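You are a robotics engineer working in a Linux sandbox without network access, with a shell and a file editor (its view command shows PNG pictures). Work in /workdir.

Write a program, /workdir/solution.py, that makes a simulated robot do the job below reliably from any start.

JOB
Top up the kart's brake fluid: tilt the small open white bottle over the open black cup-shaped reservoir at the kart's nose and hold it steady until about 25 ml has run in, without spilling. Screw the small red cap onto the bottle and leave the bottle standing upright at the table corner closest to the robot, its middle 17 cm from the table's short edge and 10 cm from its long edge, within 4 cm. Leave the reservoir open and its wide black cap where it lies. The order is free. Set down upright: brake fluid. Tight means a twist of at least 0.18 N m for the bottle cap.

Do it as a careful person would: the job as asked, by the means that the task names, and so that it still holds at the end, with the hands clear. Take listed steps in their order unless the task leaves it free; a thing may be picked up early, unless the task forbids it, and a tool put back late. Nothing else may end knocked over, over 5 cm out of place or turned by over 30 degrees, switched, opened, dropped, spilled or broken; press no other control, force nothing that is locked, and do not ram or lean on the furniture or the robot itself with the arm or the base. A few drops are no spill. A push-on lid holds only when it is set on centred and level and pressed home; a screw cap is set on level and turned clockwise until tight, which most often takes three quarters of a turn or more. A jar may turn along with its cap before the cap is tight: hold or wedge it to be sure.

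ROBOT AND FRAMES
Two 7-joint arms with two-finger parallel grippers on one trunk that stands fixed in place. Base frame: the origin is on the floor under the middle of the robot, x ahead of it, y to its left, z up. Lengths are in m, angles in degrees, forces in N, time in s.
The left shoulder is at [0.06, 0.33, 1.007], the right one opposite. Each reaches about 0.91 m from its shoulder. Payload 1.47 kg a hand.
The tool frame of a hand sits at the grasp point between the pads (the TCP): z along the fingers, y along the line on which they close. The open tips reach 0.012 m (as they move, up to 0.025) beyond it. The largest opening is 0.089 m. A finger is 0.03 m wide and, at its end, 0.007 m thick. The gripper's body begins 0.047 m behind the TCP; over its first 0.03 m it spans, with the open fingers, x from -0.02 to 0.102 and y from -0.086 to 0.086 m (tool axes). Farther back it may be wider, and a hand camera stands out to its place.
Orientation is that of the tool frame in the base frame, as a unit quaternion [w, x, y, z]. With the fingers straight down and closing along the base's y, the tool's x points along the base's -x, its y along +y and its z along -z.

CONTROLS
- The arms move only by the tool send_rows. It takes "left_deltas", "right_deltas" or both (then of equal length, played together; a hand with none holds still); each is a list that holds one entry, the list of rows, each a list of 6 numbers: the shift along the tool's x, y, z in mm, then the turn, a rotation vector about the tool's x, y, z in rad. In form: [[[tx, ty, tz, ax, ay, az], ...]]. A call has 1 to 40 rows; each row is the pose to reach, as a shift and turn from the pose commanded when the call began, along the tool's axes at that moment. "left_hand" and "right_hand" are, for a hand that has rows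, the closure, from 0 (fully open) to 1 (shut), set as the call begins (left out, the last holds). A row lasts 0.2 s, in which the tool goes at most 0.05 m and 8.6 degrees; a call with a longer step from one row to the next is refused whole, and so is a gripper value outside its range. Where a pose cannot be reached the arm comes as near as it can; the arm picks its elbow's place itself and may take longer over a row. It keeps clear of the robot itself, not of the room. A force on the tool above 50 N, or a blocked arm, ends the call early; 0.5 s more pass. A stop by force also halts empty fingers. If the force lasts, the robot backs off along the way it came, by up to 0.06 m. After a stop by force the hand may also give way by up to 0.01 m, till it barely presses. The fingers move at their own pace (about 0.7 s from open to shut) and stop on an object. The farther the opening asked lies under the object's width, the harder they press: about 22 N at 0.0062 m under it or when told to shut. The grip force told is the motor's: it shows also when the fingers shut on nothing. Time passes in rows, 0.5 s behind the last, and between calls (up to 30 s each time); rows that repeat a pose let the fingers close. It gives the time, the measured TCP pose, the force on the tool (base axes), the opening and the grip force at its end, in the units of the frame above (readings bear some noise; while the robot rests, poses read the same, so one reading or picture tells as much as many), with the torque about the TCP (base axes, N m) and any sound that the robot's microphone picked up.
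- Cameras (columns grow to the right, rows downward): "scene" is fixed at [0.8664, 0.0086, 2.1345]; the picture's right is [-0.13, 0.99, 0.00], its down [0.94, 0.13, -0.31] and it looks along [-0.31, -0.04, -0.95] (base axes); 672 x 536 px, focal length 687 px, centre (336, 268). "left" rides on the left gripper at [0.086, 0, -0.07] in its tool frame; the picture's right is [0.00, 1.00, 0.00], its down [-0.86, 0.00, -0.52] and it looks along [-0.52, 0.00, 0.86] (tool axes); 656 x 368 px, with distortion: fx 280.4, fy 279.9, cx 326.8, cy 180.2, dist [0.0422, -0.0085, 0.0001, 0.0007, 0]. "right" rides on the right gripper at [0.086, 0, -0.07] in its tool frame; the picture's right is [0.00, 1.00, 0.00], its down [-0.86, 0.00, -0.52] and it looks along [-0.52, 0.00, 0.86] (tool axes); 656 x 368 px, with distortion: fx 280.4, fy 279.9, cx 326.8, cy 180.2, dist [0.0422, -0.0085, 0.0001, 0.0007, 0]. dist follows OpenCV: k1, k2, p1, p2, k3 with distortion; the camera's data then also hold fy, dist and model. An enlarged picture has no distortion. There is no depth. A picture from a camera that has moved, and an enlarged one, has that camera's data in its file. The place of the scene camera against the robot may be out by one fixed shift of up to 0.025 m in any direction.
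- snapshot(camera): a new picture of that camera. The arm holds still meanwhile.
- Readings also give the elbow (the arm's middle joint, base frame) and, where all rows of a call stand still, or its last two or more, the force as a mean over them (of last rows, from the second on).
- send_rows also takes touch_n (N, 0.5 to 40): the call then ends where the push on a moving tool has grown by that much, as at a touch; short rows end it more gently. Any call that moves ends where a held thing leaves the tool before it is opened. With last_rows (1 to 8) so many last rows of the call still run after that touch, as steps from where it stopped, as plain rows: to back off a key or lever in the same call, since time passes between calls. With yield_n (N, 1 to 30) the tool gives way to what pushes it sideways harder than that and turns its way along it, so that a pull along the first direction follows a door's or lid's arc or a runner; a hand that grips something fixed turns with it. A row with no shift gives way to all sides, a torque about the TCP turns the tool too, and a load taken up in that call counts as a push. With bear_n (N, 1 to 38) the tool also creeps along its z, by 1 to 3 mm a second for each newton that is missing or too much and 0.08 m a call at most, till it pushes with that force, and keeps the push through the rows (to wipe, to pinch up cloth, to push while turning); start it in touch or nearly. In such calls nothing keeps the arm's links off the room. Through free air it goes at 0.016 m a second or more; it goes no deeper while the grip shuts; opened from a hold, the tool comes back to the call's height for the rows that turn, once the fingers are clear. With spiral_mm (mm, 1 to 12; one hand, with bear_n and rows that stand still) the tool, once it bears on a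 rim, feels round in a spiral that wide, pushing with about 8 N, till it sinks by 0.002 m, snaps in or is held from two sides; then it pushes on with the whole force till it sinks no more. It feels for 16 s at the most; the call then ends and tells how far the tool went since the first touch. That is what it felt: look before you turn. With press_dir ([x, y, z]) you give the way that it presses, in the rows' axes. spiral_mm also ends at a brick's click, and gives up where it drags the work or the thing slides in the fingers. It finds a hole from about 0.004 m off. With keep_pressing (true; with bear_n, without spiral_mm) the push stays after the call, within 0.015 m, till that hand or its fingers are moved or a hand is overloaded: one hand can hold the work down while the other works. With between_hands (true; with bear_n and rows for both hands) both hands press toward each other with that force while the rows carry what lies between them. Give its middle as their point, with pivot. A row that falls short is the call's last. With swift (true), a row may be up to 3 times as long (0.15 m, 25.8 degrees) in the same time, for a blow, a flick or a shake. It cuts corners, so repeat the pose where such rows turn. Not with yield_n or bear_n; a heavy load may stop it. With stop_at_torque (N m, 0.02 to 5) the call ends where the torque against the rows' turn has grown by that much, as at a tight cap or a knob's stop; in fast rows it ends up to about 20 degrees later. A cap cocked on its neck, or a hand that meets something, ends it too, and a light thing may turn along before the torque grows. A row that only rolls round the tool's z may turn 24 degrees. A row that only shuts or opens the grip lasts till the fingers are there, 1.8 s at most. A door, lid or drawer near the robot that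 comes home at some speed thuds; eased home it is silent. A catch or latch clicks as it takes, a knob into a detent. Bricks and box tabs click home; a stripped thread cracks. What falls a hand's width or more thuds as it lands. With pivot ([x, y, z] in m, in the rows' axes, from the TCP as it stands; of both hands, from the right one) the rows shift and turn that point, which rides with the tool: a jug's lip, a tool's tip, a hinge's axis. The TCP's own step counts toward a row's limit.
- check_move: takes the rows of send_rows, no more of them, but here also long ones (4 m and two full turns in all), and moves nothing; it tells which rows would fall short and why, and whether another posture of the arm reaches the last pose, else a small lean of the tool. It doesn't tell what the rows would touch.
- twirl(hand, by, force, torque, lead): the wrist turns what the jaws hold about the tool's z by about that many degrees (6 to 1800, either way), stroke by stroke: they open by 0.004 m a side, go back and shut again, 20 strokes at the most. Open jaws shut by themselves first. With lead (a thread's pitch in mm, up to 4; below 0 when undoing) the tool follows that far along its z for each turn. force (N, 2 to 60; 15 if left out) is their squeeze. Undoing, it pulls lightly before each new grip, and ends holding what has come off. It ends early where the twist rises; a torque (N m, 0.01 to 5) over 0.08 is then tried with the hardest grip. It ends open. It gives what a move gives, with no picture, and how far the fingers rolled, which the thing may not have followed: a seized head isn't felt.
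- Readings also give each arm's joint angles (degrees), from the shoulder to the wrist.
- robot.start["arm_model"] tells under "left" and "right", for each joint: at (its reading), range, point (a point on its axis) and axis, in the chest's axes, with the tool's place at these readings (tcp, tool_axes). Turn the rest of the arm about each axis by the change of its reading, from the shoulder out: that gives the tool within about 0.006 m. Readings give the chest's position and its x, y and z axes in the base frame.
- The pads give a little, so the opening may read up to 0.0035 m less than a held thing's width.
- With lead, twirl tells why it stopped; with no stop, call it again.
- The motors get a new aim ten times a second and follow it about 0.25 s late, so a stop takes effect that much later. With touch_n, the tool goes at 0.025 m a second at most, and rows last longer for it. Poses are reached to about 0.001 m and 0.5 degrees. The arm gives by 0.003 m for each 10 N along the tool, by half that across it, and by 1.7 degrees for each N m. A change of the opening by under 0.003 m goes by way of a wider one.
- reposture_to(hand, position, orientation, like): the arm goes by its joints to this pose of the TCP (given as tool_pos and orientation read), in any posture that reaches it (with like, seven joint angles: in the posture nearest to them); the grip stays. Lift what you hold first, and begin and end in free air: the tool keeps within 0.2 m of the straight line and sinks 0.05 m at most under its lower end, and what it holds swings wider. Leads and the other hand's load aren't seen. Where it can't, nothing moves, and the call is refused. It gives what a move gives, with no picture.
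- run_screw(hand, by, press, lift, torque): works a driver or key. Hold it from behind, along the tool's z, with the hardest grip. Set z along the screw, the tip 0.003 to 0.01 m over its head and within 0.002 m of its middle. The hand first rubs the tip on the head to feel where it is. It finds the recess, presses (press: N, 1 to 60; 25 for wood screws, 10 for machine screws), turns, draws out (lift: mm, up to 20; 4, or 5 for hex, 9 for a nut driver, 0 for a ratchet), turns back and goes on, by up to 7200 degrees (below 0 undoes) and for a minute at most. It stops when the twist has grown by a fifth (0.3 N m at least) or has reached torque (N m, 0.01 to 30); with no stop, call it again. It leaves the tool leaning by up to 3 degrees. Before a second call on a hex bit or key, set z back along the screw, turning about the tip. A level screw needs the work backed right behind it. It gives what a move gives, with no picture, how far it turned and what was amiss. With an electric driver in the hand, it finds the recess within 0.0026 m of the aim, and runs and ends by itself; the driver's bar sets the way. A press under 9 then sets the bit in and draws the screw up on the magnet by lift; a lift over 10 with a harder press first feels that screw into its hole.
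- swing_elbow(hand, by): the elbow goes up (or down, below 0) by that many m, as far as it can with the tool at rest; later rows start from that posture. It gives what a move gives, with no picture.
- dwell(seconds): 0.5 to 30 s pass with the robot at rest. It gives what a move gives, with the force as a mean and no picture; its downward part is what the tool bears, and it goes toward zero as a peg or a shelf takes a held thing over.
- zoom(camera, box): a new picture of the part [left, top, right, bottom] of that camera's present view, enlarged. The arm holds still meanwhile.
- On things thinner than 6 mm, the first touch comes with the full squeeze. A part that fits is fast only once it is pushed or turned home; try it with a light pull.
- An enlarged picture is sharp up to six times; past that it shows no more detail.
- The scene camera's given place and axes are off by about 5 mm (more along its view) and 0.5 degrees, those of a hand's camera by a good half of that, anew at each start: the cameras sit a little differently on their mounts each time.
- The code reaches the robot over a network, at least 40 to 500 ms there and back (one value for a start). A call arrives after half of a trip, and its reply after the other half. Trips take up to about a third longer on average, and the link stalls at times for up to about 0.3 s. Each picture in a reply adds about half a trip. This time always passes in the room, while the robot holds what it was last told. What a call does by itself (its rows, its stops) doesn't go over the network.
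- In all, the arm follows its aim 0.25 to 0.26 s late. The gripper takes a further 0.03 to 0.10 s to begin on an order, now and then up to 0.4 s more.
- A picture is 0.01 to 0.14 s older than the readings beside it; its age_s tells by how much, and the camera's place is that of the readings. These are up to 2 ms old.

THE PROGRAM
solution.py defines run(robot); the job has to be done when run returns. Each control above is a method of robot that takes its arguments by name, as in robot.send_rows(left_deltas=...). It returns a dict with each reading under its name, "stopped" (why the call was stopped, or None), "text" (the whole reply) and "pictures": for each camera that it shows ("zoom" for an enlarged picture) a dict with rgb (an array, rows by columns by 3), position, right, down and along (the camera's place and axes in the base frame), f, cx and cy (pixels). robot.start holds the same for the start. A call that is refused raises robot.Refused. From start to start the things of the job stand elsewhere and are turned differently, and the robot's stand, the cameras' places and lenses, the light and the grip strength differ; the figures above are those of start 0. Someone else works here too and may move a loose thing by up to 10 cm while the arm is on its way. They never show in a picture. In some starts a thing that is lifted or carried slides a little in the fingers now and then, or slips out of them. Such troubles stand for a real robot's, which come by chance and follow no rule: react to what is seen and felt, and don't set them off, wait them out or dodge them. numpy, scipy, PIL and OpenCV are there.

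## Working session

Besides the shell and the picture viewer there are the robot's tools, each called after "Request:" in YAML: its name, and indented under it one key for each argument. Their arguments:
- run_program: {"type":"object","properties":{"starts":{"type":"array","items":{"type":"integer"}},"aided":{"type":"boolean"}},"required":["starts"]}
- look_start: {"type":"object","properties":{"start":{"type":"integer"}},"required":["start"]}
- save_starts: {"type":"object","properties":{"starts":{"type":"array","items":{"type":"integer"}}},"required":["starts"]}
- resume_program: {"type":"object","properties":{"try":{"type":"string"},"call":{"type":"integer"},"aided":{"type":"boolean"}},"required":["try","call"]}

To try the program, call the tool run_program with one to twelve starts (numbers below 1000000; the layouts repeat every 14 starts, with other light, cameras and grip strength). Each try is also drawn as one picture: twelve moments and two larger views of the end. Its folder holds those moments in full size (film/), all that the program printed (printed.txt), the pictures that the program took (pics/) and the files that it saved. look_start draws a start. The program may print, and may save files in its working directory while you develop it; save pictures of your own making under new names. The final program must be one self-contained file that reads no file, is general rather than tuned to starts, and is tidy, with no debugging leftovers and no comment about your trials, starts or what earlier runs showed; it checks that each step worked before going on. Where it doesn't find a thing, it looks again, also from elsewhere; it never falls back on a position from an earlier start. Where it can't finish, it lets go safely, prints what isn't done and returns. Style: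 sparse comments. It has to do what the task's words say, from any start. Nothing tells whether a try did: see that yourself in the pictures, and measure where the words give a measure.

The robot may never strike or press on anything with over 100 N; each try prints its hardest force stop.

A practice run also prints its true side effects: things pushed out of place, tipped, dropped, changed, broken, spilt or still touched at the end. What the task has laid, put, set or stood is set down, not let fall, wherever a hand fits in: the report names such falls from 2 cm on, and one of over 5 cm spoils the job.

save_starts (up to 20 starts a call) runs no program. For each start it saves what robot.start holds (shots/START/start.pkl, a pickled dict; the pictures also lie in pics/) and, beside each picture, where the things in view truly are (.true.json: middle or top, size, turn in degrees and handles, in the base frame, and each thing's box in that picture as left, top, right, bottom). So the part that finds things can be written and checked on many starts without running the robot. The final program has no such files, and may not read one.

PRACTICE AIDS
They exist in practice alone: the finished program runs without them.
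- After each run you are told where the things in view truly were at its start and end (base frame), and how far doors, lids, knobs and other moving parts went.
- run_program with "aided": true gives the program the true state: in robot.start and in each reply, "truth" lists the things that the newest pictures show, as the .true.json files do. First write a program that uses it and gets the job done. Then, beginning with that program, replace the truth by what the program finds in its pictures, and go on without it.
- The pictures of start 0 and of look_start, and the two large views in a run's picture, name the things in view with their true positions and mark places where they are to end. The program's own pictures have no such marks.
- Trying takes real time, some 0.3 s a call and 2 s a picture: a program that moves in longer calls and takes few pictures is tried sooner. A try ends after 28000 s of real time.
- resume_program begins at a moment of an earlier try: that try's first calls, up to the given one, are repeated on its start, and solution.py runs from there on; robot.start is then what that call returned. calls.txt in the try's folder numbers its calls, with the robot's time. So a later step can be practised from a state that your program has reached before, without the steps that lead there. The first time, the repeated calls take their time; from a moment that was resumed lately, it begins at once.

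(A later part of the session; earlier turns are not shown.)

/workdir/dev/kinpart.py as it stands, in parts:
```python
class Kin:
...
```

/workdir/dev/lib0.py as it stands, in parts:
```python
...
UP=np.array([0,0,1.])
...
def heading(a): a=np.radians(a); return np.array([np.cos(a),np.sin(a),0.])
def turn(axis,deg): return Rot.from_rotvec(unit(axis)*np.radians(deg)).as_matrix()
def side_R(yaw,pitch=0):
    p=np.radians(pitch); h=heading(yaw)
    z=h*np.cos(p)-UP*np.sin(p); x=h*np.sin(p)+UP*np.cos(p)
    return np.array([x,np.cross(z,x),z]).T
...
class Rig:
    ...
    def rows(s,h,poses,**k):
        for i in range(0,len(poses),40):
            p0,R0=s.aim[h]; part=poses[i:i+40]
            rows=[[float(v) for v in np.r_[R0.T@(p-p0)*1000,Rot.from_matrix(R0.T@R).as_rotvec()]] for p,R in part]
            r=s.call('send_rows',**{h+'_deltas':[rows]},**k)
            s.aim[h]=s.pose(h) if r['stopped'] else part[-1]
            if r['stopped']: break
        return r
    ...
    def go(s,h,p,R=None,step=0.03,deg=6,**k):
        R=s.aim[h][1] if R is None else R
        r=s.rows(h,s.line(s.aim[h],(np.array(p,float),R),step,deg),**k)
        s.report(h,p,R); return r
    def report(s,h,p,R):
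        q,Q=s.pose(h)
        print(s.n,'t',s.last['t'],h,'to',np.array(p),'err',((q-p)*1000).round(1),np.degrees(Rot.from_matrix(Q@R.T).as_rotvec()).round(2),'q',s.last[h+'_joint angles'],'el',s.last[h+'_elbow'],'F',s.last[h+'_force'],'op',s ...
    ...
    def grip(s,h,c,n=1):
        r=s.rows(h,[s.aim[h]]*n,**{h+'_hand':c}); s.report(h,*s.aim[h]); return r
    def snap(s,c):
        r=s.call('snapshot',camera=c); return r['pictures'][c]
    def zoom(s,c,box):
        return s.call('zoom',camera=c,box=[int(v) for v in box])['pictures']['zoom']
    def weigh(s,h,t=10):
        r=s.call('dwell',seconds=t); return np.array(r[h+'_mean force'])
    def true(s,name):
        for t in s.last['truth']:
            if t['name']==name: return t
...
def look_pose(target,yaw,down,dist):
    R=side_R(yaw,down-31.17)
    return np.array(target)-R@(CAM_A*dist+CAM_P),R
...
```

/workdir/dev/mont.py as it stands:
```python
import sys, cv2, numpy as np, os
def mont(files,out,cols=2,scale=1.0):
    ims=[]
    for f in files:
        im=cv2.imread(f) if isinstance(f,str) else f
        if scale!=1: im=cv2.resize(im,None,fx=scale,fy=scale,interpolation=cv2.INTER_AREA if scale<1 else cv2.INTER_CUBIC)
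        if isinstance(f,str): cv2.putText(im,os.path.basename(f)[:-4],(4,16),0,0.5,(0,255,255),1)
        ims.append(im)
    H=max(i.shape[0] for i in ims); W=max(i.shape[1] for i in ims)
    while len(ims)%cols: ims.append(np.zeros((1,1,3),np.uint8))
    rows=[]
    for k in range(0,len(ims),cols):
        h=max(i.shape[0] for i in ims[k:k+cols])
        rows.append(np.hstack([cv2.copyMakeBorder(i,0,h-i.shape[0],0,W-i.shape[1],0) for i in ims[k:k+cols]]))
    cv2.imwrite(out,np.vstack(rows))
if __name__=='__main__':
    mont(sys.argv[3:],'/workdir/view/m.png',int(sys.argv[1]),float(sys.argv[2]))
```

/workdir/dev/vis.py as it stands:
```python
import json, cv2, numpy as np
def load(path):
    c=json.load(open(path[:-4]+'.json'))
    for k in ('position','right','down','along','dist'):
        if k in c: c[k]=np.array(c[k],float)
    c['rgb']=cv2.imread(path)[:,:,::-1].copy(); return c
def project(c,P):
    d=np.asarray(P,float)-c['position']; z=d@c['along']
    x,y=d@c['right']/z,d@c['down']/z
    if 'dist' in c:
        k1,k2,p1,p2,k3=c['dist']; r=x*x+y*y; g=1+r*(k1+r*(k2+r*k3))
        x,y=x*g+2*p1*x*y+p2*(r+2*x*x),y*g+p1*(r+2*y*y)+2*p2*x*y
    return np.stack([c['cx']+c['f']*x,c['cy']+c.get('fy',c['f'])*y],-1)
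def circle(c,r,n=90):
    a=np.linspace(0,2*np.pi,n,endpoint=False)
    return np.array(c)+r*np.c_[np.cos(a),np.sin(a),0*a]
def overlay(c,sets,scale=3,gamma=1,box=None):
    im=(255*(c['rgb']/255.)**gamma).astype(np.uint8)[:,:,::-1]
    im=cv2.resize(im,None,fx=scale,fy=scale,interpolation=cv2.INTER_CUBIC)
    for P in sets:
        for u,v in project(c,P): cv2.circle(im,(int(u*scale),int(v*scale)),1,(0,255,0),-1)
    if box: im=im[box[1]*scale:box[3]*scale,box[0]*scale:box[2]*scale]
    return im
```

View /workdir/view/m.png

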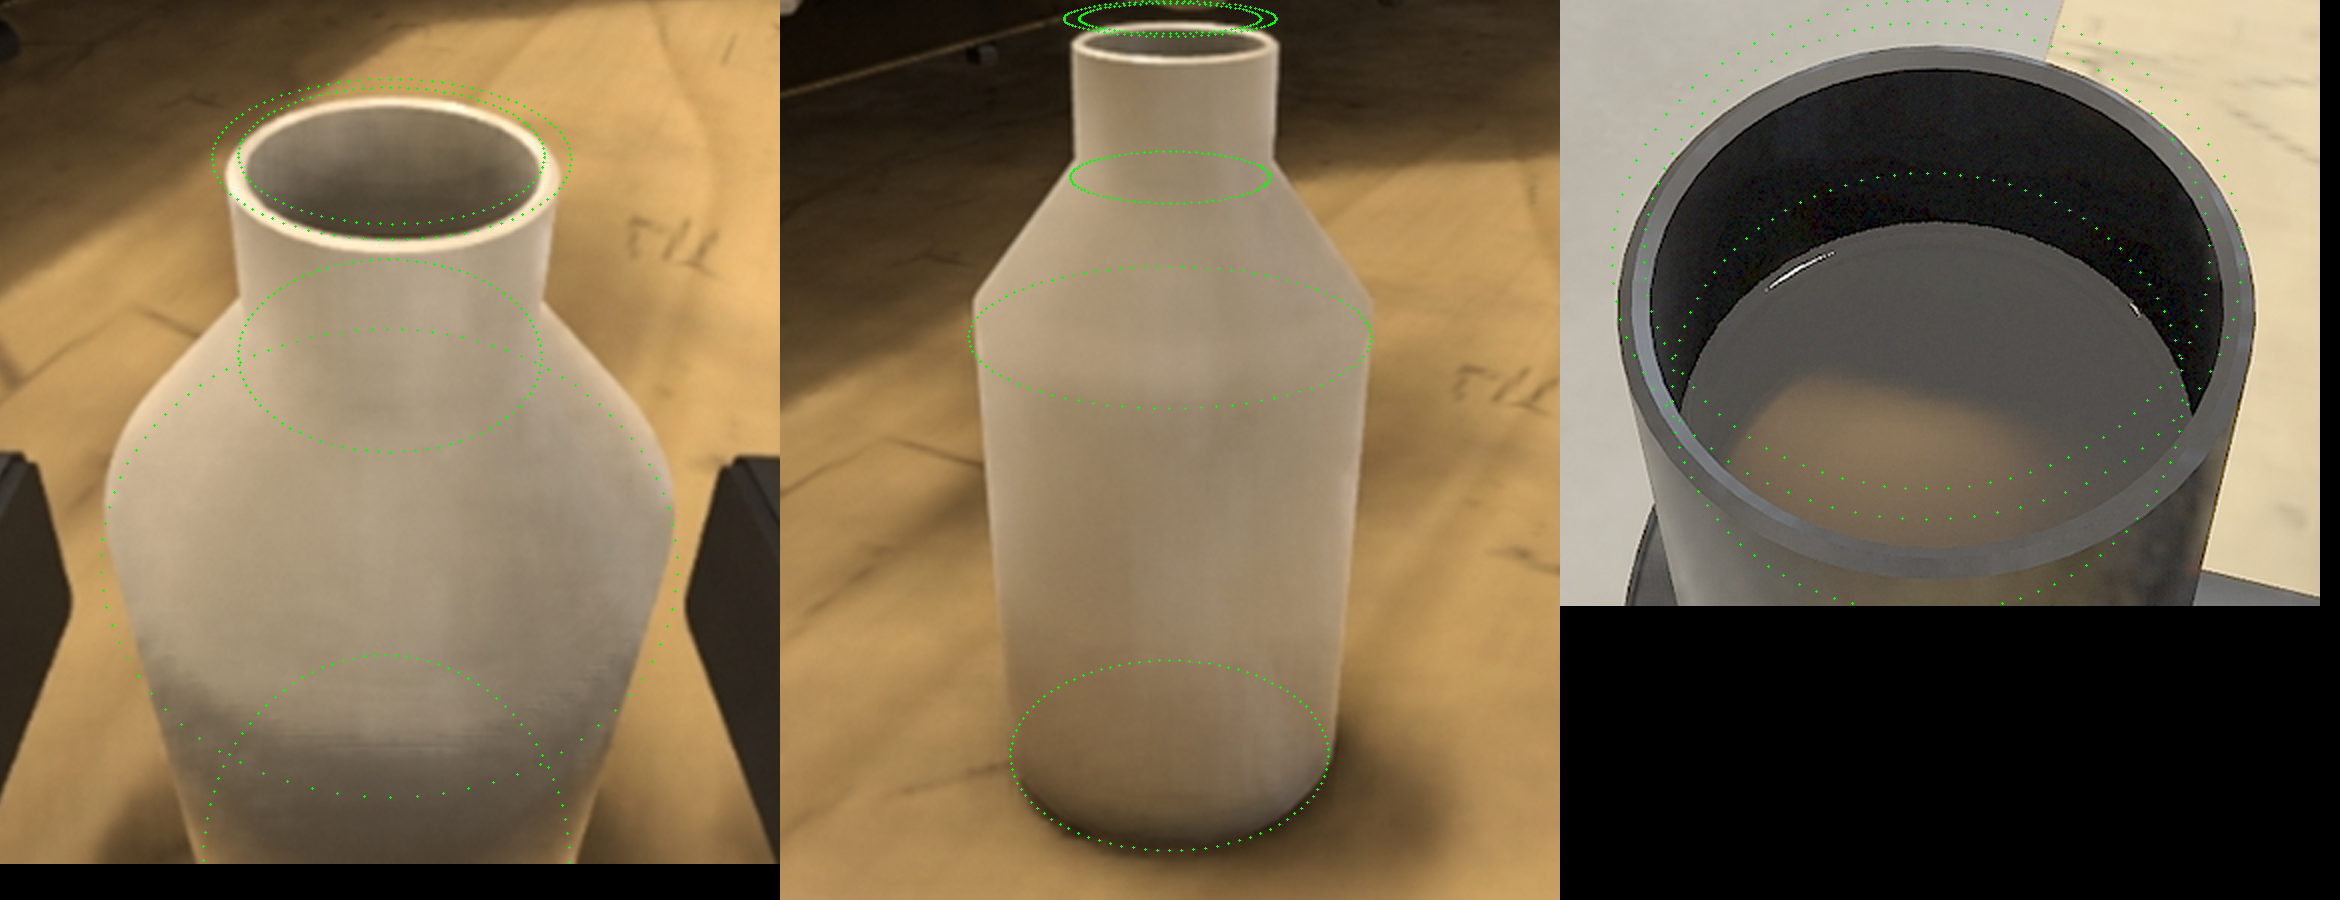

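```bash
cd /workdir/dev; tail -5 ../runs/005_start0/calls.txt; cat > e3.py <<'EOF'
PROF=[(0.014,0),(0.014,0.018),(0.03,0.038),(0.03,0.12)]
def pour_pose(Rv,yaw,a,R0,lip_t,d=0.008,gap=0.008):
    t=heading(yaw-90); T=turn(heading(yaw),a); R=T@R0
    s,c=np.sin(np.radians(a)),np.cos(np.radians(a))
    pr=np.array(PROF); h=np.linspace(0,0.12,121); r=np.interp(h,pr[:,1],pr[:,0])-0.014
    dd=-d+r*c-h*s; zz=-r*s-h*c
    m=(dd>-0.036)&(dd<0.036)
    z=gap-zz[m].min()
    lip=Rv-d*t+UP*z
    return lip-R@lip_t,R
def run(robot):
    g=Rig(robot)
    Rv=np.array([0.63,0.226,1.181])
    p,R=look_pose(Rv,65,52,0.3)
    g.go('right',p,R)
    yaw=15; R0=side_R(yaw,5)
    lip_t=R0.T@(UP*0.062+heading(yaw-90)*0.014)
    p,R=pour_pose(Rv,yaw,30,R0,lip_t)
    g.go('left',p+UP*0.01,R)
    g.rows('left',[pour_pose(Rv,yaw,a,R0,lip_t) for a in np.arange(30,55.1,2.5)])
    w0=np.mean([g.weigh('left',30) for i in range(2)],0); print('w0',w0)
    g.snap('right'); g.snap('left'); g.zoom('right',[272,140,382,210]); g.snap('scene')
    a0=55
    for a in np.arange(58,100,3):
        g.rows('left',[pour_pose(Rv,yaw,b,R0,lip_t) for b in np.linspace(a0,a,5)[1:]]); a0=a
        g.report('left',*g.aim['left'])
        g.zoom('right',[272,140,382,210])
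        w=g.weigh('left',15); print(a,'w',w,'poured',(w-w0)[2]/0.00981)
        if (w-w0)[2]>0.05: g.zoom('right',[272,140,382,210]); g.snap('left')
        if (w-w0)[2]>0.22: break
    g.rows('left',[pour_pose(Rv,yaw,b,R0,lip_t) for b in np.linspace(a0,40,12)[1:]])
    w=np.mean([g.weigh('left',30) for i in range(2)],0); print('end',w,(w-w0)[2]/0.00981)
    g.zoom('right',[272,140,382,210])
    print(g.last['truth'])
EOF
cat lib0.py kinpart.py e3.py > ../solution.py
```

```text
27 77.6 s send_rows
28 77.9 s snapshot
29 78.4 s zoom
30 78.8 s snapshot
31 109.8 s dwell
```

Request:
resume_program:
  try: "runs/005_start0"
  call: 30
  aided: true

```text
start 0: the program ran to its end; ended at 378 s after 46 calls; force stops 0; side effects: fluid bottle tipped; fluid bottle is still touched; picture: runs/006_start0/film.png
truly, at the start (base frame, m): brake fluid bottle middle [0.556, -0.091, 0.98], turned 40.0 degrees; brake fluid reservoir middle [0.63, 0.226, 1.152], turned -45.0 degrees; build table front strip top [0.651, -0.297, 0.92], turned -45.0 degrees; bottle cap middle [0.53, 0.092, 0.929], turned -45.0 degrees; near tie rod middle [0.701, 0.021, 1.074], turned to -0.0 degrees (shut -20.0, open 20.0); near front hub middle [0.708, -0.152, 1.09], turned to -0.0 degrees (shut 0.0, open 360.0)
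truly, at the end (base frame, m): brake fluid bottle middle [0.614, 0.29, 1.203], turned 64.0 degrees; brake fluid reservoir middle [0.63, 0.226, 1.152], turned -45.0 degrees; build table front strip top [0.651, -0.297, 0.92], turned -45.0 degrees; near tie rod middle [0.701, 0.021, 1.074], turned to -0.0 degrees (shut -20.0, open 20.0); brake pedal middle [0.787, 0.069, 1.12], turned to -0.0 degrees (shut 0.0, open 14.0); near front spindle middle [0.726, -0.086, 1.076], turned to -0.0 degrees (shut -27.0, open 27.0); throttle pedal middle [0.94, 0.227, 1.129], turned to -0.0 degrees (shut 0.0, open 14.0); bottle cap middle [0.53, 0.092, 0.929], turned -45.0 degrees; near front hub middle [0.708, -0.152, 1.09], turned to -0.0 degrees (shut 0.0, open 360.0); far tie rod middle [0.984, 0.303, 1.074], turned to -0.0 degrees (shut -20.0, open 20.0)
truly, parts that move: near tie rod turns from -20 (shut) to 20 (open) degrees: -0 at the start, -0 to -0 on the way, -0 at the end; near front hub turns from 0 (shut) to 360 (open) degrees: -0 at the start, -0 to -0 on the way, -0 at the end; brake pedal turns from 0 (shut) to 14 (open) degrees: -0 at the start, -0 to -0 on the way, -0 at the end; near front spindle turns from -27 (shut) to 27 (open) degrees: -0 at the start, -0 to -0 on the way, -0 at the end; throttle pedal turns from 0 (shut) to 14 (open) degrees: -0 at the start, -0 to -0 on the way, -0 at the end; far tie rod turns from -20 (shut) to 20 (open) degrees: -0 at the start, -0 to -0 on the way, -0 at the end
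9755351487
30 t 259.0 left to [0.6115 0.2951 1.2052] err [-0.5  0.1  0. ] [0.26 0.13 0.06] q [-3.1, -18.9, 12.2, 128.6, -118.1, 32.3, 51.1] el [0.0129, 0.3163, 1.2997] F [-0.2, 0.0, -2.2] op 0.0587 21.1
76 w [ 0.02  0.   -1.6 ] poured 4.077471967380205
33 t 277.0 left to [0.6115 0.2951 1.2061] err [-0.4  0.9 -0.5] [0.14 0.18 0.01] q [-3.4, -18.9, 12.3, 128.5, -118.3, 32.2, 48.3] el [0.0129, 0.3163, 1.2997] F [-0.3, 0.5, -1.8] op 0.0587 20.7
79 w [-0.02  0.02 -1.56] poured 8.154943934760434
38 t 295.8 left to [0.6115 0.2949 1.207 ] err [-0.1  0.2 -0.1] [ 0.39 -0.21  0.05] q [-3.6, -18.9, 12.8, 128.6, -119.0, 32.9, 46.0] el [0.0114, 0.3152, 1.3001] F [-0.2, -0.4, -1.3] op 0.0587 21.1
82 w [ 0.01  0.07 -1.33] poured 31.600407747196723
end [-5.09   8.94  -7.015] -547.9102956167178
[{'name': 'brake fluid bottle', 'centre': [0.614, 0.29, 1.203], 'size': [0.06, 0.059, 0.12], 'yaw': 64.0, 'tilt': 41, 'foot_top_z': [1.131, 1.276]}, {'name': 'brake fluid reservoir', 'centre': [0.63, 0.226, 1.152], 'size': [0.06, 0.06, 0.062], 'yaw': -45.0, 'tilt': 0, 'foot_top_z': [1.121, 1.183]}, {'name': 'build table front strip', 'top': [0.651, -0.297, 0.92], 'size': [0.6, 0.16], 'yaw': -45.0}, {'name': 'near tie rod', 'centre': [0.701, 0.021, 1.074], 'moves': 'turns', 'axis': [0.0, 0.0, 1.0], 'pivot': [0.725, 0.088, 1.07], 'now': -0.0, 'shut_open': [-20.0, 20.0]}, {'name': 'brake pedal', 'centre': [0.787, 0.069, 1.12], 'handles': [[0.767, 0.088, 1.152]], 'moves': 'turns', 'axis': [-0.71, -0.71, 0.0], 'pivot': [0.822, 0.034, 1.03], 'now': -0.0, 'shut_open': [0.0, 14.0]}, {'name': 'near front spindle', 'centre': [0.726, -0.086, 1.076], 'moves': 'turns', 'axis': [0.0, 0.0, 1.0], 'pivot': [0.755, -0.105, 1.09], 'now': -0.0, 'shut_open': [-27.0, 27.0]}, {'name': 'throttle pedal', 'centre': [0.94, 0.227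, 1.129], 'handles': [[0.919, 0.247, 1.164]], 'moves': 'turns', 'axis': [-0.71, -0.71, 0.0], 'pivot': [0.974, 0.193, 1.03], 'now': -0.0, 'shut_open': [0.0, 14.0]}, {'name': 'bottle cap', 'centre': [0.53, 0.092, 0.929], 'size': [0.035, 0.035, 0.018], 'yaw': -45.0, 'tilt': 0, 'foot_top_z': [0.92, 0.938]}, {'name': 'near front hub', 'centre': [0.708, -0.152, 1.09], 'handles': [[0.721, -0.191, 1.127]], 'moves': 'turns', 'axis': [-0.71, -0.71, 0.0], 'pivot': [0.709, -0.151, 1.09], 'now': -0.0, 'shut_open': [0.0, 360.0]}, {'name': 'far tie rod', 'centre': [0.984, 0.303, 1.074], 'moves': 'turns', 'axis': [0.0, 0.0, 1.0], 'pivot': [0.916, 0.279, 1.07], 'now': -0.0, 'shut_open': [-20.0, 20.0]}]
```

```bash
cd /workdir; grep -v "^\[{" runs/006_start0/printed.txt | head -32; P=runs/006_start0/pics; python3 dev/mont.py 4 0.75 $(ls $P/*.png | grep -v 000_)
```

```text
1 t 79.9 right to [0.5667 0.0902 1.3121] err [0.5 0.5 0.7] [0.08 0.03 0.34] q [-39.0, 12.6, 82.2, 90.2, 34.5, 28.5, -51.3] el [0.1476, -0.3318, 1.2911] F [0.9, -0.6, 0.9] op 0.0887 0.0
2 t 82.3 left to [0.6168 0.2754 1.2322] err [-1.3  1.2  0. ] [0.36 0.17 0.28] q [1.0, -18.5, 8.6, 123.9, -108.1, 28.1, 85.0] el [0.0169, 0.3213, 1.2981] F [0.8, 0.4, -0.9] op 0.0592 21.4
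w0 [ 0.025 -0.015 -1.64 ]
10 t 150.5 left to [0.6124 0.2917 1.2044] err [-1.3  0.4 -1.1] [0.07 0.02 0.  ] q [-1.4, -18.8, 10.5, 128.2, -116.4, 31.2, 67.1] el [0.0171, 0.3184, 1.3024] F [-0.6, 1.1, -1.4] op 0.0587 21.2
58 w [ 0.05  0.01 -1.54] poured 10.193679918450547
15 t 169.4 left to [0.6121 0.2927 1.2046] err [-0.8 -0.1  0. ] [0.28 0.05 0.1 ] q [-1.7, -18.8, 10.8, 128.1, -116.4, 31.4, 64.0] el [0.0171, 0.3184, 1.3024] F [-0.8, -0.1, -2.0] op 0.0587 20.9
61 w [-0.02 -0.06 -1.69] poured -5.096839959225285
18 t 187.2 left to [0.6119 0.2935 1.2054] err [-0.4  1.6 -0.3] [ 0.4   0.2  -0.01] q [-2.1, -18.9, 10.9, 128.1, -116.8, 31.2, 61.0] el [0.0138, 0.3172, 1.2994] F [-0.1, 0.2, -2.3] op 0.0587 21.5
64 w [ 0.05 -0.02 -1.61] poured 3.0581039755351487
21 t 205.3 left to [0.6117 0.2941 1.205 ] err [-1.  -0.  -0.6] [ 0.3 -0.3  0.1] q [-2.2, -18.9, 11.4, 128.5, -117.5, 32.0, 59.4] el [0.0138, 0.3172, 1.2994] F [-0.2, 0.1, -2.4] op 0.0587 21.4
67 w [-0.03  0.05 -1.59] poured 5.096839959225263
24 t 223.2 left to [0.6116 0.2946 1.2046] err [-0.7 -0.3 -0.1] [ 0.24 -0.06  0.02] q [-2.5, -18.9, 11.7, 128.5, -117.7, 32.1, 56.5] el [0.0161, 0.3146, 1.298] F [-0.5, 0.4, -1.8] op 0.0587 21.2
70 w [-0.06  0.01 -1.65] poured -1.019367991845057
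27 t 241.1 left to [0.6115 0.295  1.2043] err [-0.7  0.5 -0.8] [ 0.16 -0.1   0.05] q [-2.8, -18.9, 11.9, 128.7, -118.2, 32.3, 54.2] el [0.0161, 0.3146, 1.298] F [1.2, 0.0, -1.3] op 0.0587 21.1
73 w [ 0.01 -0.02 -1.61] poured 3.0581039755351487
30 t 259.0 left to [0.6115 0.2951 1.2052] err [-0.5  0.1  0. ] [0.26 0.13 0.06] q [-3.1, -18.9, 12.2, 128.6, -118.1, 32.3, 51.1] el [0.0129, 0.3163, 1.2997] F [-0.2, 0.0, -2.2] op 0.0587 21.1
76 w [ 0.02  0.   -1.6 ] poured 4.077471967380205
33 t 277.0 left to [0.6115 0.2951 1.2061] err [-0.4  0.9 -0.5] [0.14 0.18 0.01] q [-3.4, -18.9, 12.3, 128.5, -118.3, 32.2, 48.3] el [0.0129, 0.3163, 1.2997] F [-0.3, 0.5, -1.8] op 0.0587 20.7
79 w [-0.02  0.02 -1.56] poured 8.154943934760434
38 t 295.8 left to [0.6115 0.2949 1.207 ] err [-0.1  0.2 -0.1] [ 0.39 -0.21  0.05] q [-3.6, -18.9, 12.8, 128.6, -119.0, 32.9, 46.0] el [0.0114, 0.3152, 1.3001] F [-0.2, -0.4, -1.3] op 0.0587 21.1
82 w [ 0.01  0.07 -1.33] poured 31.600407747196723
end [-5.09   8.94  -7.015] -547.9102956167178
```

View /workdir/view/m.png

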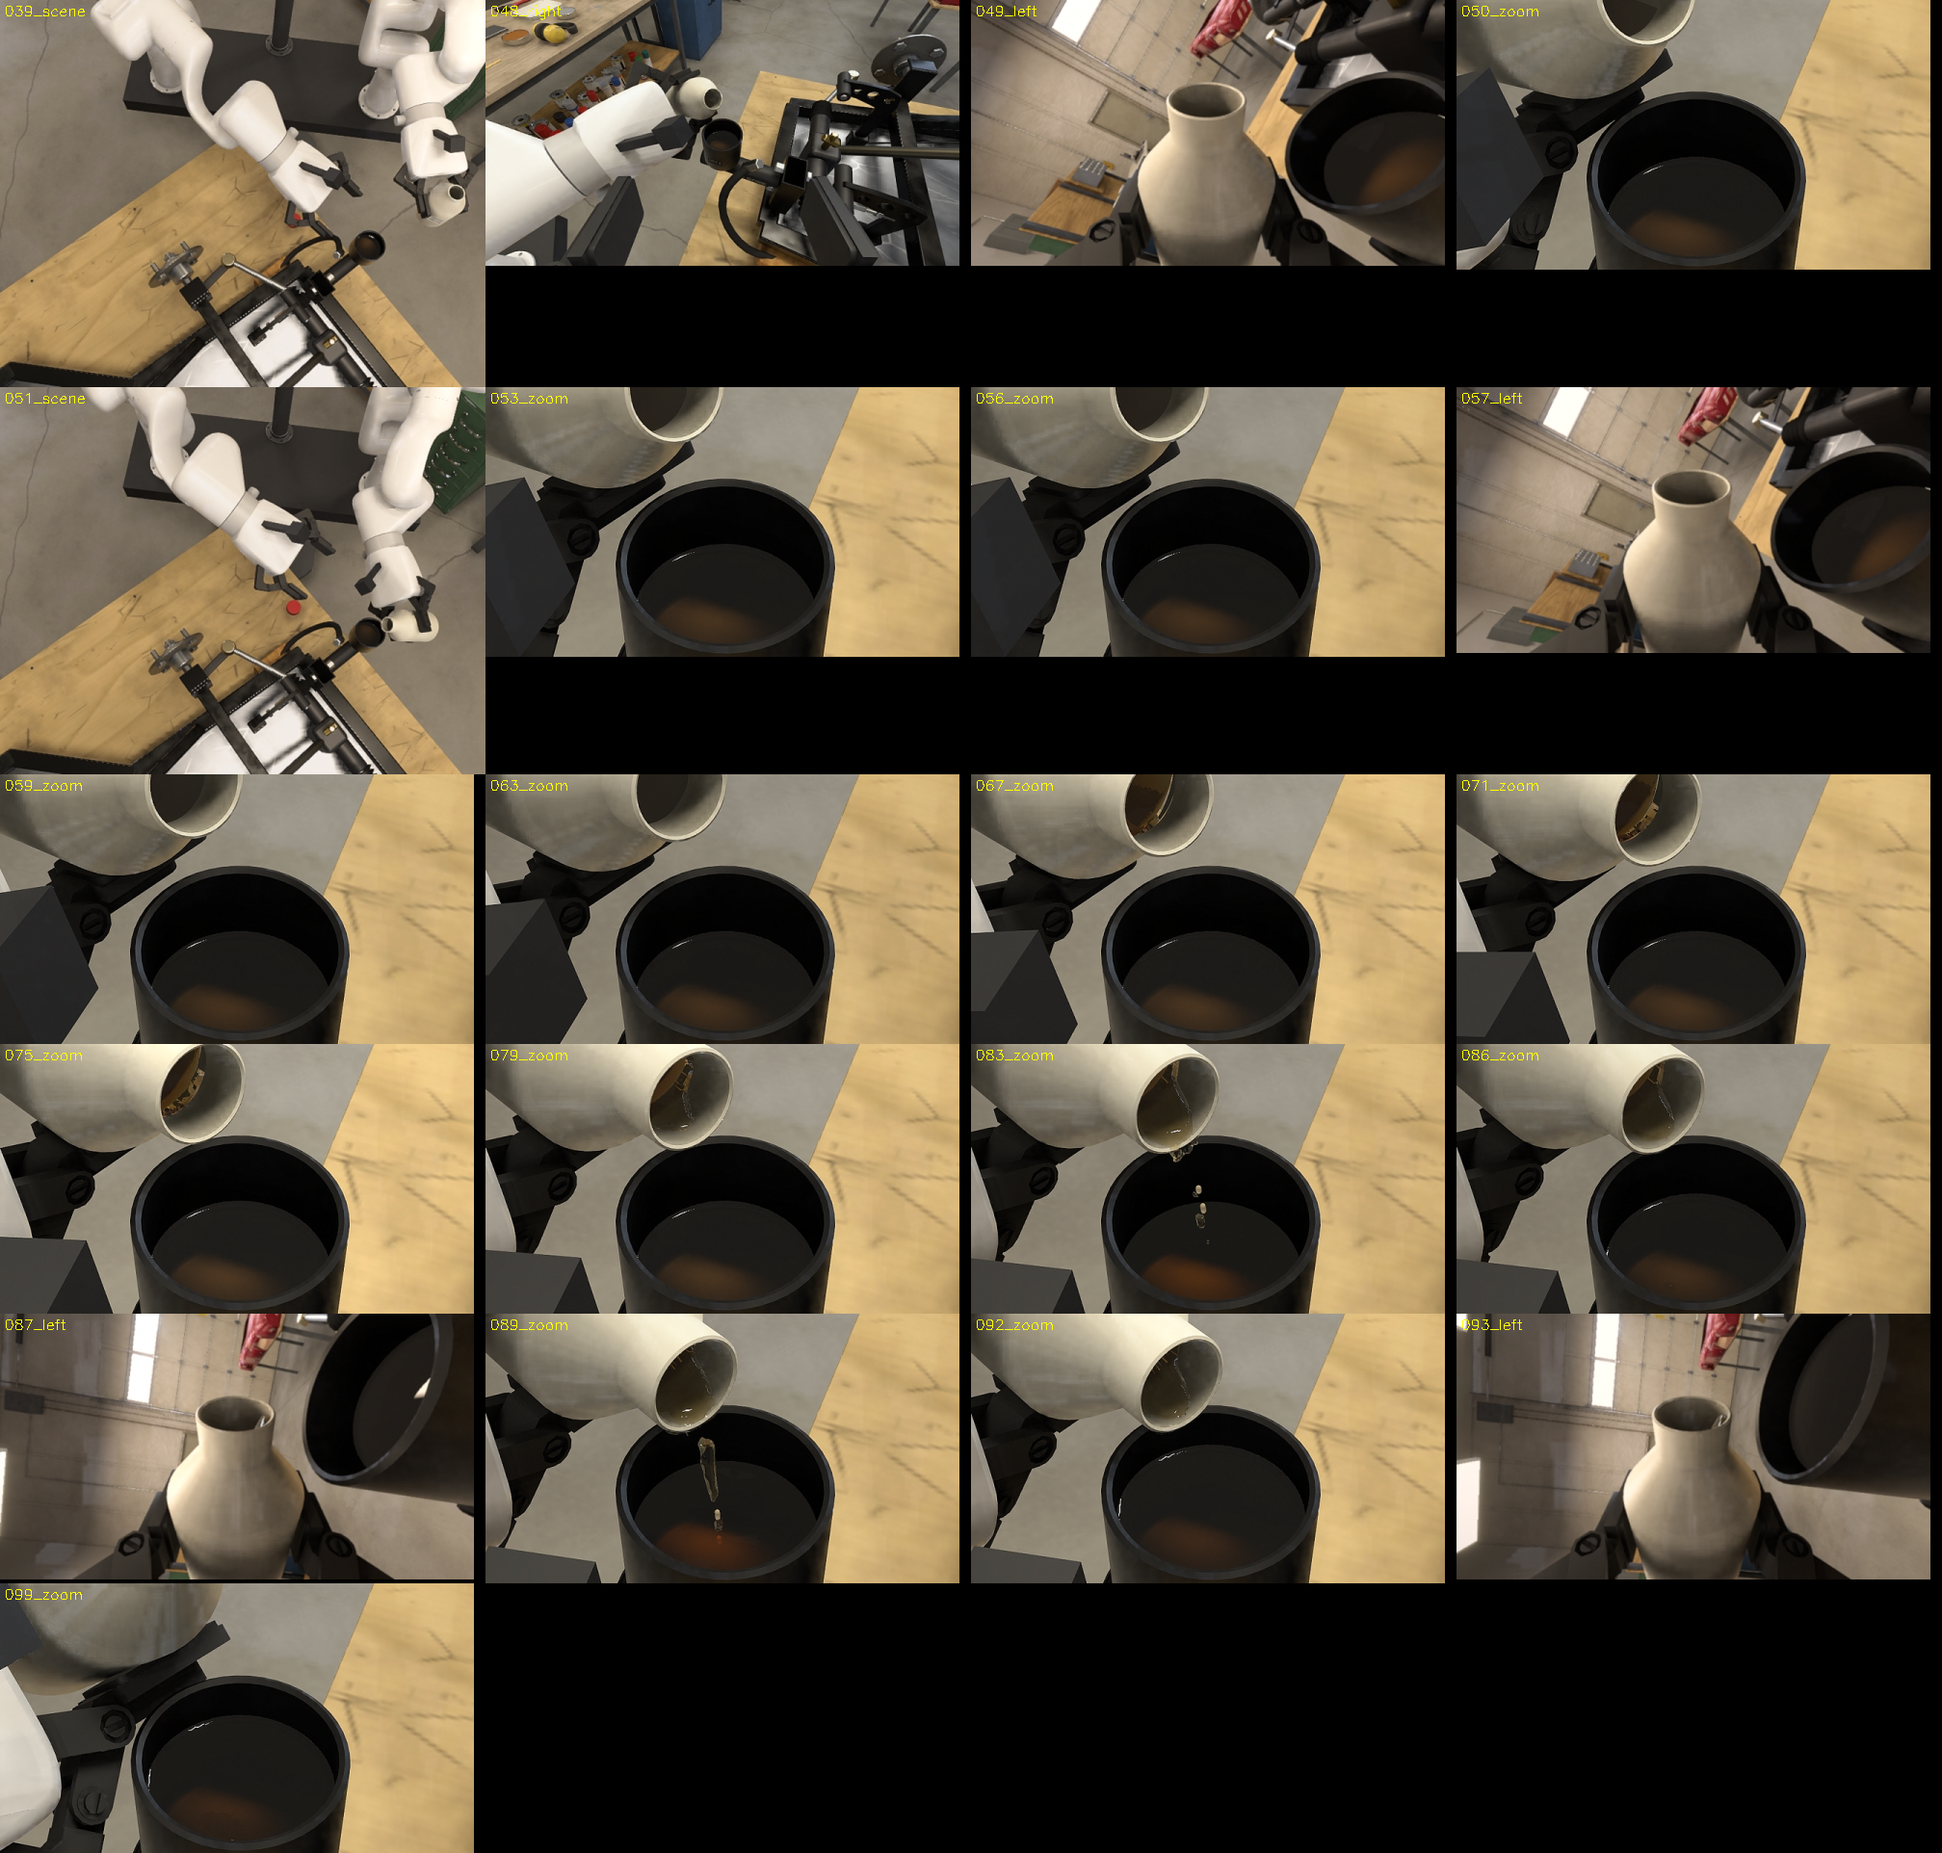

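```bash
cd /workdir/dev; cat ../runs/006_start0/calls.txt | tail -48 | tr '\n' ';'; python3 -c "
from vis import *
from mont import mont
ims=[]
for n in ('079','086','089','092','099','050'):
    c=load(f'../runs/006_start0/pics/{n}_zoom.png')
    ims.append(overlay(c,[],2,0.45,box=(160,100,500,370)))
mont(ims,'../view/m.png',3)
c=load(f'../runs/006_start0/pics/092_zoom.png')
print(c['rgb'][120:200:3,325:335].mean(1).round())
"
```

```text
29 77.3 s zoom;30 77.7 s snapshot;31 79.9 s send_rows;32 82.3 s send_rows;33 85.4 s send_rows;34 116.2 s dwell;35 147.0 s dwell;36 147.3 s snapshot;37 147.8 s snapshot;38 148.3 s zoom;39 148.8 s snapshot;40 150.5 s send_rows;41 150.9 s zoom;42 166.8 s dwell;43 167.1 s zoom;44 167.6 s snapshot;45 169.4 s send_rows;46 169.7 s zoom;47 185.6 s dwell;48 187.2 s send_rows;49 187.6 s zoom;50 203.5 s dwell;51 205.3 s send_rows;52 205.6 s zoom;53 221.6 s dwell;54 223.2 s send_rows;55 223.5 s zoom;56 239.5 s dwell;57 241.1 s send_rows;58 241.4 s zoom;59 257.4 s dwell;60 259.0 s send_rows;61 259.3 s zoom;62 275.4 s dwell;63 277.0 s send_rows;64 277.3 s zoom;65 293.2 s dwell;66 293.6 s zoom;67 294.0 s snapshot;68 295.8 s send_rows;69 296.1 s zoom;70 312.0 s dwell;71 312.3 s zoom;72 312.7 s snapshot;73 315.9 s send_rows;74 346.7 s dwell;75 377.5 s dwell;76 377.8 s zoom;[[150. 142. 122.]
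 [154. 145. 126.]
 [136. 130. 115.]
 [ 44.  41.  35.]
 [ 45.  43.  39.]
 [ 43.  41.  36.]
 [  0.   0.   0.]
 [  4.   4.   3.]
 [  4.   4.   4.]
 [  4.   3.   3.]
 [  4.   3.   3.]
 [  4.   3.   4.]
 [  4.   4.   4.]
 [  4.   4.   4.]
 [  4.   4.   4.]
 [  3.   3.   3.]
 [  4.   3.   3.]
 [  4.   3.   3.]
 [  3.   3.   3.]
 [  4.   4.   3.]
 [  1.   0.   0.]
 [ 26.  25.  22.]
 [ 30.  28.  25.]
 [ 28.  27.  24.]
 [ 28.  27.  23.]
 [ 29.  26.  24.]
 [ 29.  27.  24.]]
```

View /workdir/view/m.png

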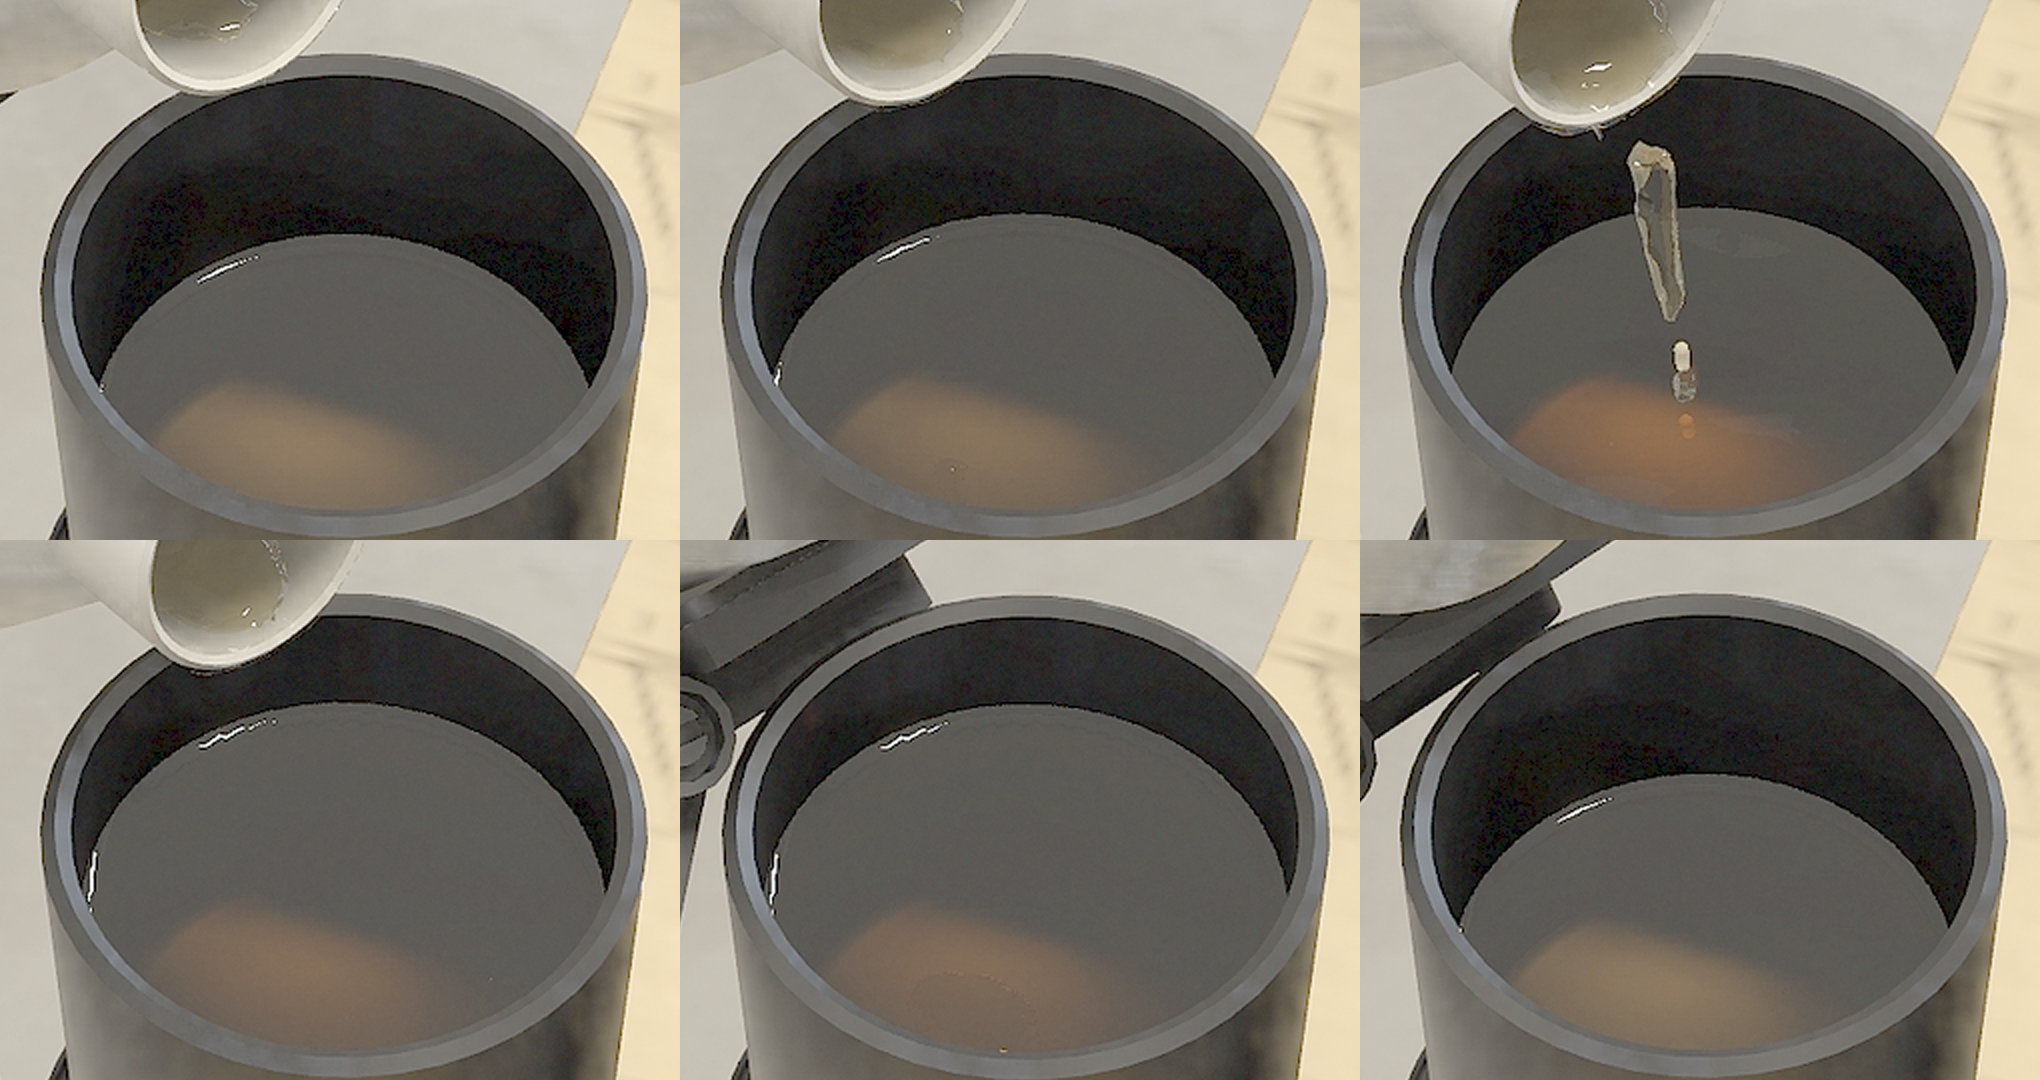

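```bash
cd /workdir; ls -l --time-style=full-iso runs/006_start0/pics/*.png runs/006_start0/film/* | awk '{print $7,$9}' | cut -c1-8,19- | head -50; tail -12 runs/005_start0/calls.txt
```

```text
00:00:00 runs/006_start0/film/00_0s.png
00:00:00 runs/006_start0/film/01_12s.png
00:00:00 runs/006_start0/film/02_56s.png
00:00:00 runs/006_start0/film/03_67s.png
00:00:00 runs/006_start0/film/04_78s.png
00:00:00 runs/006_start0/film/05_116s.png
00:00:00 runs/006_start0/film/06_167s.png
00:00:00 runs/006_start0/film/07_204s.png
00:00:00 runs/006_start0/film/08_240s.png
00:00:00 runs/006_start0/film/09_276s.png
00:00:00 runs/006_start0/film/10_347s.png
00:00:00 runs/006_start0/film/11_378s.png
00:00:00 runs/006_start0/pics/039_scene.png
00:00:00 runs/006_start0/pics/048_right.png
00:00:00 runs/006_start0/pics/049_left.png
00:00:00 runs/006_start0/pics/050_zoom.png
00:00:00 runs/006_start0/pics/051_scene.png
00:00:00 runs/006_start0/pics/053_zoom.png
00:00:00 runs/006_start0/pics/056_zoom.png
00:00:00 runs/006_start0/pics/057_left.png
00:00:00 runs/006_start0/pics/059_zoom.png
00:00:00 runs/006_start0/pics/063_zoom.png
00:00:00 runs/006_start0/pics/067_zoom.png
00:00:00 runs/006_start0/pics/071_zoom.png
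00:00:00 runs/006_start0/pics/075_zoom.png
00:00:00 runs/006_start0/pics/079_zoom.png
00:00:00 runs/006_start0/pics/083_zoom.png
00:00:00 runs/006_start0/pics/086_zoom.png
00:00:00 runs/006_start0/pics/087_left.png
00:00:00 runs/006_start0/pics/089_zoom.png
00:00:00 runs/006_start0/pics/092_zoom.png
00:00:00 runs/006_start0/pics/093_left.png
00:00:00 runs/006_start0/pics/099_zoom.png
20 61.3 s send_rows
21 65.5 s send_rows
22 65.8 s snapshot
23 68.0 s reposture_to
24 70.1 s reposture_to
25 72.2 s reposture_to
26 74.2 s reposture_to
27 77.6 s send_rows
28 77.9 s snapshot
29 78.4 s zoom
30 78.8 s snapshot
31 109.8 s dwell
```

```bash
cd /workdir/dev; cat >> lib0.py <<'EOF'
def down_R(yaw):
    x=-heading(yaw); z=-UP
    return np.array([x,np.cross(z,x),z]).T
EOF
cat > e4.py <<'EOF'
def run(robot):
    g=Rig(robot)
    goal=np.array([0.472,-0.118,0.978]); C=np.array([0.53,0.092,0.948])
    R=side_R(-30,5)
    g.go('left',goal+UP*0.012,R)
    r=g.go('left',goal-UP*0.006,R,step=0.002,touch_n=3.0)
    print(r['text'])
    g.grip('left',0.0)
    g.go('left',goal-0.1*heading(-30),R)
    g.go('left',goal-0.1*heading(-30)+UP*0.2,R)
    g.go('left',[0.42,0.35,1.2],side_R(10,5))
    k=Kin(pickle.loads(MODEL),'right')
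    for yaw in (0,):
        Rr=down_R(yaw)
        g.go('right',[0.45,-0.1,1.2],Rr)
        g.go('right',C+UP*0.15,Rr)
        g.snap('right')
        g.go('right',C+UP*0.04,Rr,right_hand=0.3)
        g.snap('right'); g.snap('scene')
        r=g.go('right',C,Rr,step=0.01,touch_n=5)
        g.grip('right',1.0)
        g.snap('right')
        g.go('right',C+UP*0.17,Rr)
        g.snap('right')
        g.go('right',[0.42,-0.3,1.15],Rr)
    g.go('left',goal-0.1*heading(-30)+UP*0.2,R)
    g.go('left',goal-0.1*heading(-30),R)
    B=np.array(g.true('brake fluid bottle')['centre']); print(B)
    G=np.r_[B[:2],0.972]
    g.go('left',G,R,step=0.02)
    g.grip('left',1.0)
    g.snap('left')
    Rr=down_R(45)
    g.go('right',np.r_[B[:2],1.15],Rr)
    g.snap('right'); g.snap('left')
    g.go('right',np.r_[B[:2],1.075],Rr)
    g.snap('right'); g.snap('left'); g.snap('scene')
    print(g.last['text'])
EOF
python3 - <<'EOF'
s=open('e4.py').read().replace("    k=Kin(pickle.loads(MODEL),'right')\n","")
open('e4.py','w').write(s)
EOF
cat lib0.py kinpart.py e4.py > ../solution.py
```

```text
(no output)
```

Request:
resume_program:
  try: "runs/005_start0"
  call: 16
  aided: true

```text
start 0: the program ran to its end; ended at 82 s after 30 calls; force stops 0; side effects: fluid bottle is still touched; picture: runs/007_start0/film.png
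truly, at the start (base frame, m): brake fluid bottle middle [0.556, -0.091, 0.98], turned 40.0 degrees; brake fluid reservoir middle [0.63, 0.226, 1.152], turned -45.0 degrees; build table front strip top [0.651, -0.297, 0.92], turned -45.0 degrees; bottle cap middle [0.53, 0.092, 0.929], turned -45.0 degrees; near tie rod middle [0.701, 0.021, 1.074], turned to -0.0 degrees (shut -20.0, open 20.0); near front hub middle [0.708, -0.152, 1.09], turned to -0.0 degrees (shut 0.0, open 360.0)
truly, at the end (base frame, m): brake fluid bottle middle [0.472, -0.118, 0.98], turned 30.0 degrees; brake fluid reservoir middle [0.63, 0.226, 1.152], turned -45.0 degrees; build table front strip top [0.651, -0.297, 0.92], turned -45.0 degrees; bottle cap middle [0.53, 0.092, 0.929], turned -45.0 degrees; near front hub middle [0.708, -0.152, 1.09], turned to -0.0 degrees (shut 0.0, open 360.0); near front spindle middle [0.726, -0.086, 1.076], turned to -0.0 degrees (shut -27.0, open 27.0); near tie rod middle [0.701, 0.021, 1.074], turned to -0.0 degrees (shut -20.0, open 20.0); brake pedal middle [0.787, 0.069, 1.12], turned to -0.0 degrees (shut 0.0, open 14.0)
truly, parts that move: near tie rod turns from -20 (shut) to 20 (open) degrees: -0 at the start, -0 to -0 on the way, -0 at the end; near front hub turns from 0 (shut) to 360 (open) degrees: -0 at the start, -0 to -0 on the way, -0 at the end; brake pedal turns from 0 (shut) to 14 (open) degrees: -0 at the start, -0 to -0 on the way, -0 at the end; near front spindle turns from -27 (shut) to 27 (open) degrees: -0 at the start, -0 to -0 on the way, -0 at the end
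-0.11  0.    0.  ] q [-90.0, -47.2, 62.9, 72.1, 50.1, 121.8, 175.4] el [0.1104, -0.1304, 1.2246] F [-0.4, 0.1, -0.1] op 0.0887 0.0
8 t 46.0 right to [0.53  0.092 1.098] err [ -56.  -132.6   68.5] [-0.23  0.    0.11] q [-109.0, -69.5, 42.4, 65.1, 87.4, 140.7, 175.4] el [0.1771, -0.0972, 1.1477] F [0.2, 0.3, -0.8] op 0.0887 0.1
10 t 48.5 right to [0.53  0.092 0.988] err [ -56.9 -134.6   69.9] [0. 0. 0.] q [-100.4, -87.1, 45.0, 89.3, 86.6, 135.0, 167.7] el [0.1511, -0.0477, 1.0589] F [-0.7, -0.8, 0.9] op 0.062 0.0
13 t 52.0 right to [0.53  0.092 0.948] err [ -57.6 -133.9   69.9] [0. 0. 0.] q [-98.0, -92.7, 46.9, 95.5, 88.5, 133.2, 166.9] el [0.1389, -0.0429, 1.0275] F [0.3, 0.7, -0.1] op 0.062 0.1
14 t 53.4 right to [0.53  0.092 0.948] err [ -57.6 -133.9   69.9] [0. 0. 0.] q [-98.0, -92.7, 46.9, 95.6, 88.5, 133.2, 166.9] el [0.1389, -0.0429, 1.0275] F [-0.1, 0.7, 0.1] op 0.0001 17.7
16 t 56.2 right to [0.53  0.092 1.118] err [ -55.2 -134.2   51.6] [-0.23  0.    0.34] q [-109.3, -68.7, 42.9, 64.2, 86.9, 140.5, 175.2] el [0.1774, -0.0983, 1.1507] F [0.6, -0.4, -0.5] op 0.0001 18.3
18 t 61.7 right to [ 0.42 -0.3   1.15] err [ -53.9 -133.3   56. ] [-0.23  0.    0.46] q [-126.1, -60.0, 38.1, 94.0, 44.3, 130.0, 107.0] el [0.2254, -0.1603, 1.1911] F [1.3, -0.5, -0.5] op 0.0001 17.7
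19 t 67.0 left to [ 0.3854 -0.068   1.178 ] err [0.4 0.  0.8] [-0.06  0.14 -0.29] q [15.1, -30.8, 32.3, 133.1, -123.3, 13.6, 141.5] el [-0.0547, 0.3312, 1.2823] F [-0.5, 0.8, -0.4] op 0.0883 0.1
20 t 69.8 left to [ 0.3854 -0.068   0.978 ] err [ 0.7 -0.1 -0.1] [ 0.04  0.19 -0.35] q [20.8, -7.4, 41.2, 149.5, -140.1, 52.5, 161.9] el [0.049, 0.2978, 1.3029] F [0.0, 0.4, -0.8] op 0.0883 0.2
[ 0.471 -0.117  0.98 ]
21 t 72.2 left to [ 0.471 -0.117  0.972] err [-0.8 -0.1  1.1] [-0.04  0.21 -0.27] q [17.9, 11.7, 37.4, 132.8, -148.8, 54.0, 155.1] el [0.1453, 0.2695, 1.2849] F [0.1, -0.3, 0.2] op 0.0883 0.0
22 t 74.1 left to [ 0.471 -0.117  0.972] err [ 0.  -0.4  1.7] [-0.12  0.24 -0.34] q [17.8, 11.7, 37.4, 132.7, -148.8, 54.0, 155.2] el [0.1453, 0.2695, 1.2849] F [-0.3, 0.1, 0.3] op 0.0593 22.2
24 t 77.9 right to [ 0.471 -0.117  1.15 ] err [ -54.  -132.6   54.2] [-0.55  0.14  0.28] q [-105.4, -62.3, 40.6, 86.7, 52.8, 134.0, 94.0] el [0.1561, -0.1067, 1.1796] F [-0.4, 1.4, -0.3] op 0.0001 17.9
27 t 80.5 right to [ 0.471 -0.117  1.075] err [ -53.5 -134.5   52.9] [-0.51  0.04  0.18] q [-102.0, -74.1, 42.0, 103.6, 55.5, 128.9, 89.5] el [0.1512, -0.0715, 1.1256] F [-0.7, 0.9, 0.0] op 0.0001 17.6
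taken
```

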